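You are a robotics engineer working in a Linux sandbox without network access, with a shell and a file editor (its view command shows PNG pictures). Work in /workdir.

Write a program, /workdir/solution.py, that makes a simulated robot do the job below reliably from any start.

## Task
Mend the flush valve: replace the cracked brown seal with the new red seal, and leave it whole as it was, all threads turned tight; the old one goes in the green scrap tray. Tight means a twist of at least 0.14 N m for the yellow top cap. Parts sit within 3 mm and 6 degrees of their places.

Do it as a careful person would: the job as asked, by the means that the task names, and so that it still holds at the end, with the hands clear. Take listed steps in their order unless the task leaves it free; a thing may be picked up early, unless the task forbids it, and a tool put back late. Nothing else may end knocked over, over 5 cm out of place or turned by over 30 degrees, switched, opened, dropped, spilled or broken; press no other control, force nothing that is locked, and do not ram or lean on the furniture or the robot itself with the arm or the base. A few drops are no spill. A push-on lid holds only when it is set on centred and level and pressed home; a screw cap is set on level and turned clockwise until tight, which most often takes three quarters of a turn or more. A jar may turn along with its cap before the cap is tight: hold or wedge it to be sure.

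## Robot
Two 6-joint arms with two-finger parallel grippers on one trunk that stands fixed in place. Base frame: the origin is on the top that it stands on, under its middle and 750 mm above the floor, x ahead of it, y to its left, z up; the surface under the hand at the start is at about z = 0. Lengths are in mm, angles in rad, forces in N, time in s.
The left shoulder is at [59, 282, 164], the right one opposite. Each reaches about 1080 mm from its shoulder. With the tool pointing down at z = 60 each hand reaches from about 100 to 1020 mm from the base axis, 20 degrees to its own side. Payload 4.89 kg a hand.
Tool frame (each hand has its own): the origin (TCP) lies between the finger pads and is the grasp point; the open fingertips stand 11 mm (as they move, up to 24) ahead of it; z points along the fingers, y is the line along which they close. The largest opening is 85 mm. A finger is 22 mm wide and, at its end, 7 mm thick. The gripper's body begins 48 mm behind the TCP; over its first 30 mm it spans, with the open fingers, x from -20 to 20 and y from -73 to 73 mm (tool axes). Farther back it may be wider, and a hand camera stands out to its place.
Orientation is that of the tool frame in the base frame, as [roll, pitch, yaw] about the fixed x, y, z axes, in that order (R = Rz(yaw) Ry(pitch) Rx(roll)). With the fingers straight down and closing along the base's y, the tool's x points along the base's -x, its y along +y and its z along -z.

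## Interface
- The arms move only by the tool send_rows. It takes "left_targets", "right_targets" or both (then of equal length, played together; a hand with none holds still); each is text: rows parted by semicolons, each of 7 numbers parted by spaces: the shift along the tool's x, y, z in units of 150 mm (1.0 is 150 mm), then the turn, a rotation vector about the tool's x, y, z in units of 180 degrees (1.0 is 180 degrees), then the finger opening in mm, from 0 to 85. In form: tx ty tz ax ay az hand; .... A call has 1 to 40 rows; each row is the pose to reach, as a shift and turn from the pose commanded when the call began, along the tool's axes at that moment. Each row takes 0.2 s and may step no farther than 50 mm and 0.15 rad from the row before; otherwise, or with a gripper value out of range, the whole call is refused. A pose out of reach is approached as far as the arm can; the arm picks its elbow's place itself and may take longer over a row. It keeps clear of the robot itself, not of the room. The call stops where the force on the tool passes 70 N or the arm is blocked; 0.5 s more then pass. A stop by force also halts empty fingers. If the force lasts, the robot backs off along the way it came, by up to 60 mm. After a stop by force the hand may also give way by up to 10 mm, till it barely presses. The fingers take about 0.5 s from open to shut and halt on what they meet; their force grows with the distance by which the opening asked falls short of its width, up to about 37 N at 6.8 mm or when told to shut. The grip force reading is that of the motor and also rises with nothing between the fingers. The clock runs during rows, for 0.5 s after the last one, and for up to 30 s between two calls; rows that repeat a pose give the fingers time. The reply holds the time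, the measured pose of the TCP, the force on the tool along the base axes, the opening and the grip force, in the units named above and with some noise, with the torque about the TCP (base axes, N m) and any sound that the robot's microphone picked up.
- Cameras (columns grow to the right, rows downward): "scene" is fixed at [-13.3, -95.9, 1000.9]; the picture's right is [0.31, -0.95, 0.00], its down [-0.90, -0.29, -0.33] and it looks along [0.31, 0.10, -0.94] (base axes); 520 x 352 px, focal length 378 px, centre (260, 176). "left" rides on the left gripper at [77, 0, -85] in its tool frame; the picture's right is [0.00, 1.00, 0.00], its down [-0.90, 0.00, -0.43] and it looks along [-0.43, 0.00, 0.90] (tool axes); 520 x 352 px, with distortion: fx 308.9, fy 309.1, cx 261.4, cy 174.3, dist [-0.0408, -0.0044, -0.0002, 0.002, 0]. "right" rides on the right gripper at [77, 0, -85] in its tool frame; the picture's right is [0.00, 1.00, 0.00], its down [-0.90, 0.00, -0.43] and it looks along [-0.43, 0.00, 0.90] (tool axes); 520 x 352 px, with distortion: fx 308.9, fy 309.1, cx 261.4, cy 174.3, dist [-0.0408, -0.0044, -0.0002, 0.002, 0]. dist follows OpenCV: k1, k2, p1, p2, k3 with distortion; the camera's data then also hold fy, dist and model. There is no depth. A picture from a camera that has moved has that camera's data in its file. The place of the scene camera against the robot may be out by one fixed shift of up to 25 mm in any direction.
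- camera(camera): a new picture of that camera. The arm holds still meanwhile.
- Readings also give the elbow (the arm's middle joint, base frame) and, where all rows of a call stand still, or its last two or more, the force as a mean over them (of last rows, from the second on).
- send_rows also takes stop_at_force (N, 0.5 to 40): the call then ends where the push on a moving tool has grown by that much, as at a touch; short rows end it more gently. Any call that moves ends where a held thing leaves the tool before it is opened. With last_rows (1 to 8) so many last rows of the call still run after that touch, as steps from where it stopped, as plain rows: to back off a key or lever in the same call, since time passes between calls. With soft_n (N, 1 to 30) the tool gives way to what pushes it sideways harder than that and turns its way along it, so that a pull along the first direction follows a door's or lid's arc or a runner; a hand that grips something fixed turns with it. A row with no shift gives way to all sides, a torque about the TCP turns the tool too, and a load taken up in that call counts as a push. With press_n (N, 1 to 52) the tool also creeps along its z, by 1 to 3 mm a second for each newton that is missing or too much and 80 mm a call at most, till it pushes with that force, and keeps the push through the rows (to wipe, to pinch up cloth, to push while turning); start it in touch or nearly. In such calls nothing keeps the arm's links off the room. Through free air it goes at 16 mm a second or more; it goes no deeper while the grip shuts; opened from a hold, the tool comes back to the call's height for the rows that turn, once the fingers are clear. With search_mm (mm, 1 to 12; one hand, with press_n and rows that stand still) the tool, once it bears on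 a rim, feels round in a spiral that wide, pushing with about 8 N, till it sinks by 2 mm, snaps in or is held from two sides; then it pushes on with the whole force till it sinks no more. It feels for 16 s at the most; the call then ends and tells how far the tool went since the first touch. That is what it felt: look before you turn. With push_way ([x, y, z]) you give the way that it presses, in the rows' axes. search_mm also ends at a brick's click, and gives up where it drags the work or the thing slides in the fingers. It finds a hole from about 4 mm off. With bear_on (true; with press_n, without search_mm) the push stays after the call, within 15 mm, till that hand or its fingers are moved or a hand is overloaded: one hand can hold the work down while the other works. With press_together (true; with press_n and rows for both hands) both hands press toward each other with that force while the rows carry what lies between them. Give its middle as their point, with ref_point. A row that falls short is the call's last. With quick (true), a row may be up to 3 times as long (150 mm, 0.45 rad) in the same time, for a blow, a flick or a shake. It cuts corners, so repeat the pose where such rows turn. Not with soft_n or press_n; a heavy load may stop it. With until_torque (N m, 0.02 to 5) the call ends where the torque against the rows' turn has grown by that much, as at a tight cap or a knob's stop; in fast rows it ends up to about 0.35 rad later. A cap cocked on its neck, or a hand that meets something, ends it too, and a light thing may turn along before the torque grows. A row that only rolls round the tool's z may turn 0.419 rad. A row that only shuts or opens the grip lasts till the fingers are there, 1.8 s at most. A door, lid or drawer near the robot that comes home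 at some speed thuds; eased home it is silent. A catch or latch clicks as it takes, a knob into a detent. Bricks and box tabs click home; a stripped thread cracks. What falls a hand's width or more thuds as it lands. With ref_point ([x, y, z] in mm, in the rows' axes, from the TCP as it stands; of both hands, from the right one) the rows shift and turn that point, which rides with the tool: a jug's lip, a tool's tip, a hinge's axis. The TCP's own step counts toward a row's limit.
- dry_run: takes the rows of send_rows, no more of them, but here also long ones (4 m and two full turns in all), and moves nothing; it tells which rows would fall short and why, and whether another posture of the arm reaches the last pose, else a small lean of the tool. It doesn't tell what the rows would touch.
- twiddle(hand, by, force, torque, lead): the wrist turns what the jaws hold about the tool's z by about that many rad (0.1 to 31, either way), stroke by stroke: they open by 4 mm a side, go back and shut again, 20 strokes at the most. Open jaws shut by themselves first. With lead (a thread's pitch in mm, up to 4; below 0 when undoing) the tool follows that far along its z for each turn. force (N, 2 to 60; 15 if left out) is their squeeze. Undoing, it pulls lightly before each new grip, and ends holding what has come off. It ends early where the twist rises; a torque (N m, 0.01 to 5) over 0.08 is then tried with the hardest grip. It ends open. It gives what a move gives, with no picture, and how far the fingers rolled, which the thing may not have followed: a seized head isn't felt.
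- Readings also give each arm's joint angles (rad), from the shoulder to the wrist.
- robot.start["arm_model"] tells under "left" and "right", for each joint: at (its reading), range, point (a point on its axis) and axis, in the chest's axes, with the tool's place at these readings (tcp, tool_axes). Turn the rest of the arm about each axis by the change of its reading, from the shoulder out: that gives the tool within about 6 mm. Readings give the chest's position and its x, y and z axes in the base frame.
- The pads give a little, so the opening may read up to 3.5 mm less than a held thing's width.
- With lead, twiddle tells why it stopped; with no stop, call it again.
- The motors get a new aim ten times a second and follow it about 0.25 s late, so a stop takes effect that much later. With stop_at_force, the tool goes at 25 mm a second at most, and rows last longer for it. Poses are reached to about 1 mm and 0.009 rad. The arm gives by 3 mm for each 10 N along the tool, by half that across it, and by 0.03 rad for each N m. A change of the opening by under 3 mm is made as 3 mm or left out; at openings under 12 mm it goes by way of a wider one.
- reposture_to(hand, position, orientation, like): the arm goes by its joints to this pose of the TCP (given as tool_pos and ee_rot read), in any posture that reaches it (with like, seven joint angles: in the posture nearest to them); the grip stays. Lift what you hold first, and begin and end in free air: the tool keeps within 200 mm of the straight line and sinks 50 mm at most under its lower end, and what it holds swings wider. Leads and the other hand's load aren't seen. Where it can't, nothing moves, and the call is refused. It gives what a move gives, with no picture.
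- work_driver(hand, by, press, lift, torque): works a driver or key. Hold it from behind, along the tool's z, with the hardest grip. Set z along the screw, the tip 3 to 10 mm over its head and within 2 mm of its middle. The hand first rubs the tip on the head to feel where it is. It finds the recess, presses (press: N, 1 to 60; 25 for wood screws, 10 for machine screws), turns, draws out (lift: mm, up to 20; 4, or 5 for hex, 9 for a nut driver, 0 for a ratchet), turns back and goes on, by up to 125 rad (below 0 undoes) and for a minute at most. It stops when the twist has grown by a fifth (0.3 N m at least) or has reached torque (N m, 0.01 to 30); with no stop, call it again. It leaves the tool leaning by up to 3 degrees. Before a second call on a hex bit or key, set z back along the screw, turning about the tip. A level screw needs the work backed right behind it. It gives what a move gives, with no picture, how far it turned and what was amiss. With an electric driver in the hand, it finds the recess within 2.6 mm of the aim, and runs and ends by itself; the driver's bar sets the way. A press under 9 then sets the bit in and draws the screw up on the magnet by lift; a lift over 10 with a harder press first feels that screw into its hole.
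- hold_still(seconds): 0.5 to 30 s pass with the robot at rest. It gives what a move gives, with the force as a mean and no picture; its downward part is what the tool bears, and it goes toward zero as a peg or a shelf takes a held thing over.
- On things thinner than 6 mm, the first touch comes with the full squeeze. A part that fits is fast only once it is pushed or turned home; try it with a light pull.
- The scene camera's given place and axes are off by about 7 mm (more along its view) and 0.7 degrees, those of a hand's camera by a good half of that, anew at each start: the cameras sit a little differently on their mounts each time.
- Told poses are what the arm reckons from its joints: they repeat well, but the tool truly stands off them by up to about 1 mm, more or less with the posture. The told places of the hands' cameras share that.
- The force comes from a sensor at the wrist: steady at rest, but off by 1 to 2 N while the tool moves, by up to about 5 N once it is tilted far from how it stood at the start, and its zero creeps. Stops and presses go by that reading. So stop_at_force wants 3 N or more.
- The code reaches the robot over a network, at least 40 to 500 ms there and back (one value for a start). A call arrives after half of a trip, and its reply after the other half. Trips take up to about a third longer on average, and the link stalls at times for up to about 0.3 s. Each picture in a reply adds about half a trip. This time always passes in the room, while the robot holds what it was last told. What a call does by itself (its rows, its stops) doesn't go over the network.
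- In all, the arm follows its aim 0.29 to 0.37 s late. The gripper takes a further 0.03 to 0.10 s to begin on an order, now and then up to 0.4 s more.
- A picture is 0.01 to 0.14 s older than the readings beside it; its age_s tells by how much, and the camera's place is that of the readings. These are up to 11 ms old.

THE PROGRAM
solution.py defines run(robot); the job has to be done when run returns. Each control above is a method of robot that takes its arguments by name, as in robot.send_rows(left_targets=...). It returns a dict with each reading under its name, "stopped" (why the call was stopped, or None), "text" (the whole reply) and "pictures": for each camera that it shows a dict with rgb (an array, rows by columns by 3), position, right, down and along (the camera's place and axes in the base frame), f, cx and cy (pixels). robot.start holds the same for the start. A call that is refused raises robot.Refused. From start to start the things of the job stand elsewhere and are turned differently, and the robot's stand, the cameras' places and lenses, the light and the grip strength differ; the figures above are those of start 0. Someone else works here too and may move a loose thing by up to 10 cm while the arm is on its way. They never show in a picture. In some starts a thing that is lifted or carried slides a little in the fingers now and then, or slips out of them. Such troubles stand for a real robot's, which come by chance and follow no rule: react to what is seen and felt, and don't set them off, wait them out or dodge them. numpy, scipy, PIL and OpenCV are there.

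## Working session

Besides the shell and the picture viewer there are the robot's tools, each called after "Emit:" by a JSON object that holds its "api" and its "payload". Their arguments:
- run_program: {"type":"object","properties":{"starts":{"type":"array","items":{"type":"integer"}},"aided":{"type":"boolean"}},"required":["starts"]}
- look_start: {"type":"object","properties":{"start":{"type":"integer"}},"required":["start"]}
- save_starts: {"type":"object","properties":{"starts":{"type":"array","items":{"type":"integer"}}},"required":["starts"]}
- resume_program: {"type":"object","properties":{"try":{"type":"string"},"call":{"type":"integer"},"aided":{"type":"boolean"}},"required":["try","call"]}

Start 0 reads:
time_s: 0.0
left_tool_pos: [513.0, 282.5, 272.3]
left_ee_rot: [3.142, 0.0, 3.142]
left_contact_force: [0.0, 0.0, 0.0]
left_ft_torque: [0.0, 0.0, 0.0]
left_width: 85.2
left_gripper_force: 0.1
left_joint angles: [0.009, -0.073, 0.0, 1.833, 1.759, 1.571, 0.009]
left_elbow: [28.9, 413.1, 588.0]
right_tool_pos: [513.3, -281.8, 272.0]
right_ee_rot: [-3.142, 0.0, -3.141]
right_contact_force: [0.0, 0.0, 0.0]
right_ft_torque: [0.0, 0.0, 0.0]
right_width: 85.2
right_gripper_force: 0.0
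right_joint angles: [0.009, -0.072, 0.0, 1.833, 1.761, 1.571, 0.009]
right_elbow: [28.9, -412.9, 588.2]
chest position: [0.1, -0.0, 164.0]
chest axes: [[1.0, 0.0, 0.0], [0.0, 1.0, 0.0], [0.0, 0.0, 1.0]]
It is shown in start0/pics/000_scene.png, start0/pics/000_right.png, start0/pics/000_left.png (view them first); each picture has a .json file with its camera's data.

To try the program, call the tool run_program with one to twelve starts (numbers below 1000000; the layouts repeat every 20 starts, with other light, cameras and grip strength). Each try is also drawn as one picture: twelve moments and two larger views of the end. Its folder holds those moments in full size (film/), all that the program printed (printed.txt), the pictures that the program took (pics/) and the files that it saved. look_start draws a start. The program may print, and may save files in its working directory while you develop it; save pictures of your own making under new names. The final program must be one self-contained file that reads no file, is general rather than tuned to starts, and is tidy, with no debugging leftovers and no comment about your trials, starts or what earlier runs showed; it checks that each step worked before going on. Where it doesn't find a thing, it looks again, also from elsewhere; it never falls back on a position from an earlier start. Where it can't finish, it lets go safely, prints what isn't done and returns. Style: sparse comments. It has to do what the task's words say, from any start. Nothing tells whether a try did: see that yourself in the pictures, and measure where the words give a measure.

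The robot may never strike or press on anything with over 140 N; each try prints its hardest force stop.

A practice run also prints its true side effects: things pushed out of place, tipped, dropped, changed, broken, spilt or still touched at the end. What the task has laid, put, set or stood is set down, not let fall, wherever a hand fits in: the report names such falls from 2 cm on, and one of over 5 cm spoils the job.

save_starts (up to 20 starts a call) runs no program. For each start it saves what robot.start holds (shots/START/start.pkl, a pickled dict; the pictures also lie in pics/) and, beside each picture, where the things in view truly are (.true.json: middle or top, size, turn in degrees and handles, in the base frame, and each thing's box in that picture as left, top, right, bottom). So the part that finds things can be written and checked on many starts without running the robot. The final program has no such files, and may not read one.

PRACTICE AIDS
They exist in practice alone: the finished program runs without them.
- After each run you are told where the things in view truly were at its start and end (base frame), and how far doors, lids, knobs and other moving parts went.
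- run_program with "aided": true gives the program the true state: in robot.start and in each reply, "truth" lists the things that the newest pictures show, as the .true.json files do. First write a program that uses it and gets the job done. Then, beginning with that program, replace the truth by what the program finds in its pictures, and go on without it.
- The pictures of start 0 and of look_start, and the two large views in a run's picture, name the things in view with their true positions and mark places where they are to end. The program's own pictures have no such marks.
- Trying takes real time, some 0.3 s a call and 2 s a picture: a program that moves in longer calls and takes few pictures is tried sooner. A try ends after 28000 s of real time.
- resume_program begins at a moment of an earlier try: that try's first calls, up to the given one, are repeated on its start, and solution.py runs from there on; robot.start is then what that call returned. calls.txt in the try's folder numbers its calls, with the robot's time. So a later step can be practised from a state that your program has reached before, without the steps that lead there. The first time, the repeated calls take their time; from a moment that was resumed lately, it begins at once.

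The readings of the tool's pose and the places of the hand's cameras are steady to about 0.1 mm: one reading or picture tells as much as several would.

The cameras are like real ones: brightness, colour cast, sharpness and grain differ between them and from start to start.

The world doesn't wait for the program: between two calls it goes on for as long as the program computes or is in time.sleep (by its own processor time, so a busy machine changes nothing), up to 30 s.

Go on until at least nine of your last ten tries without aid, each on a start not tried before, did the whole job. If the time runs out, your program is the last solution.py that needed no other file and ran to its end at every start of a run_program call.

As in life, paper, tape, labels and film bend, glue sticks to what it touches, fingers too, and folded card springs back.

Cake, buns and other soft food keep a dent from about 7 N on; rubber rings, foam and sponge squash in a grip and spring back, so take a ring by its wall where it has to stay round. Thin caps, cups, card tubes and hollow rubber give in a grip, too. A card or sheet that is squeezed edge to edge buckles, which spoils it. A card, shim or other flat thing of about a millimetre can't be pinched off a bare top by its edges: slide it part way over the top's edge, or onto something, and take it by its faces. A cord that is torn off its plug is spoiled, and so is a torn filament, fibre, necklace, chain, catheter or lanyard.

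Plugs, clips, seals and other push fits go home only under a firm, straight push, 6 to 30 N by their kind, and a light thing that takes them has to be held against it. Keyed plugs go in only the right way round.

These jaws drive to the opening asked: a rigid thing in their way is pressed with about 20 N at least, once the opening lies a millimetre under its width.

```bash
cd /workdir; ls -laR . | head -50; cat start0/pics/*.json; nproc; free -g; python3 --version; python3 -c "import cv2, scipy, numpy; print(cv2.__version__, scipy.__version__, numpy.__version__)"
```

```text
.:
total 16
drwxr-xr-x  4 agent agent 4096 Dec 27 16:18 .
drwxr-xr-x 22 root  root  4096 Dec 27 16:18 ..
drwxr-xr-x  2 agent agent 4096 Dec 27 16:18 pics
drwxr-xr-x  3 agent agent 4096 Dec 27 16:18 start0

./pics:
total 8
drwxr-xr-x 2 agent agent 4096 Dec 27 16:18 .
drwxr-xr-x 4 agent agent 4096 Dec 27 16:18 ..

./start0:
total 12
drwxr-xr-x 3 agent agent 4096 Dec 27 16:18 .
drwxr-xr-x 4 agent agent 4096 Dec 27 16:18 ..
drwxr-xr-x 2 agent agent 4096 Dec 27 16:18 pics

./start0/pics:
total 848
drwxr-xr-x 2 agent agent   4096 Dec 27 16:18 .
drwxr-xr-x 3 agent agent   4096 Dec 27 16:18 ..
-rw-r--r-- 1 agent agent    270 Jan  1  1970 000_left.json
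-rw-r--r-- 1 agent agent 252086 Jan  1  1970 000_left.png
-rw-r--r-- 1 agent agent    270 Jan  1  1970 000_right.json
-rw-r--r-- 1 agent agent 276101 Jan  1  1970 000_right.png
-rw-r--r-- 1 agent agent    193 Jan  1  1970 000_scene.json
-rw-r--r-- 1 agent agent 314394 Jan  1  1970 000_scene.png
{"position": [436.1, 282.3, 356.8], "right": [0.0001, 1.0, 0.0006], "down": [0.9034, -0.0004, 0.4289], "along": [0.4289, 0.0004, -0.9034], "f": 308.9, "cx": 261.4, "cy": 174.3, "fy": 309.1, "dist": [-0.0408, -0.0044, -0.0002, 0.002, 0], "model": "radial", "age_s": 0.05}{"position": [436.0, -282.5, 356.4], "right": [0.0005, 1.0, 0.0006], "down": [0.903, -0.0007, 0.4296], "along": [0.4296, 0.0003, -0.903], "f": 308.9, "cx": 261.4, "cy": 174.3, "fy": 309.1, "dist": [-0.0408, -0.0044, -0.0002, 0.002, 0], "model": "radial", "age_s": 0.025}{"position": [-13.3, -95.9, 1000.9], "right": [0.3091, -0.951, 0.0], "down": [-0.8985, -0.292, -0.3278], "along": [0.3117, 0.1013, -0.9448], "f": 377.6, "cx": 260.0, "cy": 176.0, "age_s": 0.03}2
               total        used        free      shared  buff/cache   available
Mem:               3           0           3           0           0           3
Swap:              0           0           0
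Python 3.13.15
4.12.0 1.16.1 2.3.5
```

View /workdir/start0/pics/000_scene.png

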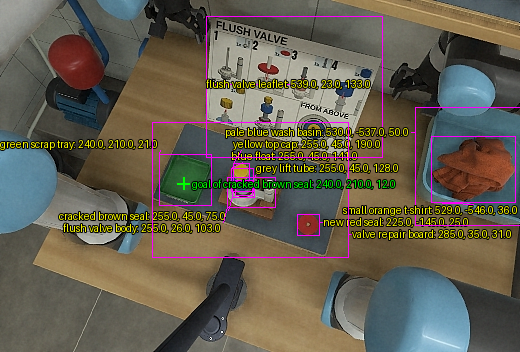

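View /workdir/start0/pics/000_right.png

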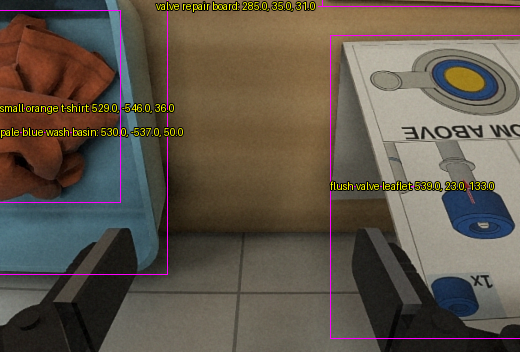

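View /workdir/start0/pics/000_left.png

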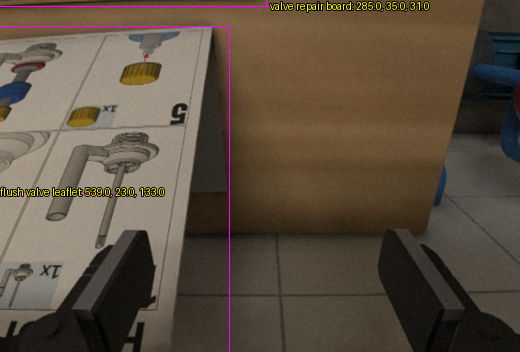

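Emit:
{"api": "save_starts", "payload": {"starts": [0,1,2,3,4,5,6,7,8,9,10,11,12,13,14,15,16,17,18,19]}}

```text
shots/0: start.pkl, pics/000_scene.true.json, pics/000_right.true.json, pics/000_left.true.json
shots/1: start.pkl, pics/000_scene.true.json, pics/000_right.true.json, pics/000_left.true.json
shots/2: start.pkl, pics/000_scene.true.json, pics/000_right.true.json, pics/000_left.true.json
shots/3: start.pkl, pics/000_scene.true.json, pics/000_right.true.json, pics/000_left.true.json
shots/4: start.pkl, pics/000_scene.true.json, pics/000_right.true.json, pics/000_left.true.json
shots/5: start.pkl, pics/000_scene.true.json, pics/000_right.true.json, pics/000_left.true.json
shots/6: start.pkl, pics/000_scene.true.json, pics/000_right.true.json, pics/000_left.true.json
shots/7: start.pkl, pics/000_scene.true.json, pics/000_right.true.json, pics/000_left.true.json
shots/8: start.pkl, pics/000_scene.true.json, pics/000_right.true.json, pics/000_left.true.json
shots/9: start.pkl, pics/000_scene.true.json, pics/000_right.true.json, pics/000_left.true.json
shots/10: start.pkl, pics/000_scene.true.json, pics/000_right.true.json, pics/000_left.true.json
shots/11: start.pkl, pics/000_scene.true.json, pics/000_right.true.json, pics/000_left.true.json
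shots/12: start.pkl, pics/000_scene.true.json, pics/000_right.true.json, pics/000_left.true.json
shots/13: start.pkl, pics/000_scene.true.json, pics/000_right.true.json, pics/000_left.true.json
shots/14: start.pkl, pics/000_scene.true.json, pics/000_right.true.json, pics/000_left.true.json
shots/15: start.pkl, pics/000_scene.true.json, pics/000_right.true.json, pics/000_left.true.json
shots/16: start.pkl, pics/000_scene.true.json, pics/000_right.true.json, pics/000_left.true.json
shots/17: start.pkl, pics/000_scene.true.json, pics/000_right.true.json, pics/000_left.true.json
shots/18: start.pkl, pics/000_scene.true.json, pics/000_right.true.json, pics/000_left.true.json
shots/19: start.pkl, pics/000_scene.true.json, pics/000_right.true.json, pics/000_left.true.json
```

```bash
cd /workdir; ls -R shots/0; cat shots/0/pics/000_scene.true.json; python3 -c "
import pickle
s=pickle.load(open('shots/0/start.pkl','rb'))
for k,v in s.items():
    if k=='pictures':
        for c,p in v.items(): print(c,{a:(b if a!='rgb' else b.shape) for a,b in p.items()})
    else: print(k,v)
"
```

```text
shots/0:
pics
start.pkl

shots/0/pics:
000_left.json
000_left.png
000_left.true.json
000_right.json
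000_right.png
000_right.true.json
000_scene.json
000_scene.png
000_scene.true.json
{"time_s": 0.0, "things": [{"name": "new red seal", "centre": [225.0, -145.0, 25.0], "size": [56.0, 56.0, 6.0], "yaw": -90.0, "tilt": 0, "foot_top_z": [22.0, 28.0], "box": [297, 214, 319, 235]}, {"name": "grey lift tube", "centre": [255.0, 45.0, 128.0], "size": [44.0, 44.0, 100.0], "yaw": -90.0, "tilt": 0, "foot_top_z": [78.0, 178.0], "box": [235, 180, 252, 195]}, {"name": "blue float", "centre": [255.0, 45.0, 141.0], "size": [54.0, 54.0, 34.0], "yaw": -90.0, "tilt": 0, "foot_top_z": [124.0, 158.0], "box": [231, 168, 253, 191]}, {"name": "yellow top cap", "centre": [255.0, 45.0, 190.0], "size": [36.0, 36.0, 22.0], "yaw": -90.0, "tilt": 0, "foot_top_z": [179.0, 201.0], "box": [233, 163, 249, 181]}, {"name": "cracked brown seal", "centre": [255.0, 45.0, 75.0], "size": [56.0, 56.0, 6.0], "yaw": -90.0, "tilt": 0, "foot_top_z": [72.0, 78.0], "box": [232, 183, 254, 197]}, {"name": "valve scrap", "top": [240.0, 210.0, 12.0], "size": [104.0, 114.0], "yaw": -90.0}, {"name": "flush valve leaflet", "centre": [539.0, 23.0, 133.0], "size": [420.0, 193.0, 265.0], "yaw": -88.0, "tilt": 0, "foot_top_z": [0.0, 265.0], "box": [206, 16, 382, 157]}, {"name": "pale blue wash basin", "centre": [530.0, -537.0, 50.0], "size": [300.0, 290.0, 100.0], "yaw": -90.0, "tilt": 0, "foot_top_z": [0.0, 100.0], "box": [415, 107, 520, 225]}, {"name": "small orange t-shirt", "centre": [529.0, -546.0, 36.0], "corners": [[419.0, -526.0, 10.0], [602.0, -643.0, 8.0], [633.0, -548.0, 15.0], [479.0, -432.0, 16.0]], "top_z": 112.0, "own_corners": [[615.0, -532.0, 6.0], [537.0, -550.0, 5.0], [481.0, -447.0, 5.0], [586.0, -620.0, 5.0]], "lies_open": 0.21, "neck": [439.0, -518.0, 6.0], "box": [431, 136, 515, 202]}, {"name": "green scrap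 tray", "centre": [240.0, 210.0, 21.0], "size": [110.0, 120.0, 26.0], "yaw": -90.0, "tilt": 0, "foot_top_z": [8.0, 34.0], "box": [159, 154, 211, 205]}, {"name": "flush valve body", "centre": [255.0, 26.0, 103.0], "size": [128.0, 90.0, 179.0], "yaw": -90.0, "tilt": 0, "foot_top_z": [14.0, 192.0], "box": [227, 177, 275, 207]}, {"name": "valve repair board", "centre": [285.0, 35.0, 31.0], "size": [500.0, 250.0, 62.0], "yaw": -90.0, "tilt": 0, "foot_top_z": [0.0, 62.0], "box": [152, 122, 348, 257]}]}stopped None
text time_s: 0.0
left_tool_pos: [513.0, 282.5, 272.3]
left_ee_rot: [3.142, 0.0, 3.142]
left_contact_force: [0.0, 0.0, 0.0]
left_ft_torque: [0.0, 0.0, 0.0]
left_width: 85.2
left_gripper_force: 0.1
left_joint angles: [0.009, -0.073, 0.0, 1.833, 1.759, 1.571, 0.009]
left_elbow: [28.9, 413.1, 588.0]
right_tool_pos: [513.3, -281.8, 272.0]
right_ee_rot: [-3.142, 0.0, -3.141]
right_contact_force: [0.0, 0.0, 0.0]
right_ft_torque: [0.0, 0.0, 0.0]
right_width: 85.2
right_gripper_force: 0.0
right_joint angles: [0.009, -0.072, 0.0, 1.833, 1.761, 1.571, 0.009]
right_elbow: [28.9, -412.9, 588.2]
chest position: [0.1, -0.0, 164.0]
chest axes: [[1.0, 0.0, 0.0], [0.0, 1.0, 0.0], [0.0, 0.0, 1.0]]
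time_s 0.0
left_tool_pos [513.0, 282.5, 272.3]
left_ee_rot [3.142, 0.0, 3.142]
left_contact_force [0.0, 0.0, 0.0]
left_ft_torque [0.0, 0.0, 0.0]
left_width 85.2
left_gripper_force 0.1
left_joint angles [0.009, -0.073, 0.0, 1.833, 1.759, 1.571, 0.009]
left_elbow [28.9, 413.1, 588.0]
right_tool_pos [513.3, -281.8, 272.0]
right_ee_rot [-3.142, 0.0, -3.141]
right_contact_force [0.0, 0.0, 0.0]
right_ft_torque [0.0, 0.0, 0.0]
right_width 85.2
right_gripper_force 0.0
right_joint angles [0.009, -0.072, 0.0, 1.833, 1.761, 1.571, 0.009]
right_elbow [28.9, -412.9, 588.2]
chest position [0.1, -0.0, 164.0]
chest axes [[1.0, 0.0, 0.0], [0.0, 1.0, 0.0], [0.0, 0.0, 1.0]]
scene {'position': array([ -13.3,  -95.9, 1000.9]), 'right': array([ 0.3091, -0.951 ,  0.    ]), 'down': array([-0.8985, -0.292 , -0.3278]), 'along': array([ 0.3117,  0.1013, -0.9448]), 'f': 377.6, 'cx': 260.0, 'cy': 176.0, 'age_s': 0.03, 'rgb': (352, 520, 3)}
right {'position': array([ 436. , -282.5,  356.4]), 'right': array([5.e-04, 1.e+00, 6.e-04]), 'down': array([ 9.030e-01, -7.000e-04,  4.296e-01]), 'along': array([ 4.296e-01,  3.000e-04, -9.030e-01]), 'f': 308.9, 'cx': 261.4, 'cy': 174.3, 'fy': 309.1, 'dist': array([-0.0408, -0.0044, -0.0002,  0.002 ,  0.    ]), 'model': 'radial', 'age_s': 0.025, 'rgb': (352, 520, 3)}
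left {'position': array([436.1, 282.3, 356.8]), 'right': array([1.e-04, 1.e+00, 6.e-04]), 'down': array([ 9.034e-01, -4.000e-04,  4.289e-01]), 'along': array([ 4.289e-01,  4.000e-04, -9.034e-01]), 'f': 308.9, 'cx': 261.4, 'cy': 174.3, 'fy': 309.1, 'dist': array([-0.0408, -0.0044, -0.0002,  0.002 ,  0.    ]), 'model': 'radial', 'age_s': 0.05, 'rgb': (352, 520, 3)}
arm_model {'left': {'at': [0.00803, -0.07278, 0.0, 1.8319, 1.75894, 1.57132, 0.0082], 'range': [[-2.96706, 2.96706], [-1.65806, 1.95477], [0.0, 0.0], [0.03491, 2.86234], [-1.15192, 4.76475], [-2.96706, 2.96706], [-3.05433, 3.05433]], 'point': [[60.0, 420.0, 0.0], [58.9, 282.0, 0.0], [58.9, 282.0, 0.0], [29.0, 413.2, 423.9], [414.1, 410.2, 350.5], [413.1, 283.2, 350.5], [513.0, 282.4, 250.5]], 'axis': [[0.0, 0.0, -1.0], [0.008, 1.0, 0.0], [0.0, 0.0, 0.0], [0.008, 1.0, 0.0], [-0.008, -1.0, 0.0], [1.0, -0.008, -0.0002], [0.0002, -0.0006, 1.0]], 'slides': [False, False, False, False, False, False, False], 'tcp': [513.0, 282.5, 108.4], 'tool_axes': [[-1.0, -0.0003, 0.0002], [-0.0003, 1.0, 0.0006], [-0.0002, 0.0006, -1.0]]}, 'right': {'at': [0.00908, -0.07226, 0.0, 1.8326, 1.76104, 1.56992, 0.00925], 'range': [[-2.96706, 2.96706], [-1.65806, 1.95477], [0.0, 0.0], [0.03491, 2.86234], [-1.15192, 4.76475], [-2.96706, 2.96706], [-3.05433, 3.05433]], 'point': [[60.0, -420.0, 0.0], [58.8, -282.0, 0.0], [58.8, -282.0, 0.0], [29.3, -413.3, 423.9], [414.2, -409.8, 350.1], [413.1, -282.8, 350.1], [513.1, -281.8, 250.1]], 'axis': [[0.0, 0.0, 1.0], [-0.009, 1.0, 0.0], [0.0, 0.0, 0.0], [-0.009, 1.0, 0.0], [0.009, -1.0, 0.0], [-1.0, -0.009, -0.0006], [0.0006, 0.0008, -1.0]], 'slides': [False, False, False, False, False, False, False], 'tcp': [513.2, -281.7, 108.1], 'tool_axes': [[-1.0, 0.0002, -0.0006], [0.0002, 1.0, 0.0008], [0.0006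, 0.0008, -1.0]]}}
```

```bash
cd /workdir; mkdir -p v; python3 -c "
import pickle,cv2,numpy as np
ims=[pickle.load(open(f'shots/{i}/start.pkl','rb'))['pictures']['scene']['rgb'] for i in range(20)]
for j in range(0,20,9):
    a=ims[j:j+9]
    while len(a)%3: a.append(a[0]*0)
    cv2.imwrite(f'v/m{j}.png',np.vstack([np.hstack(a[k:k+3]) for k in range(0,len(a),3)])[...,::-1])
cv2.imwrite('v/s0.png',cv2.resize(ims[0][0:280,130:400],None,fx=4,fy=4,interpolation=cv2.INTER_CUBIC)[...,::-1])
"
```

```text
(no output)
```

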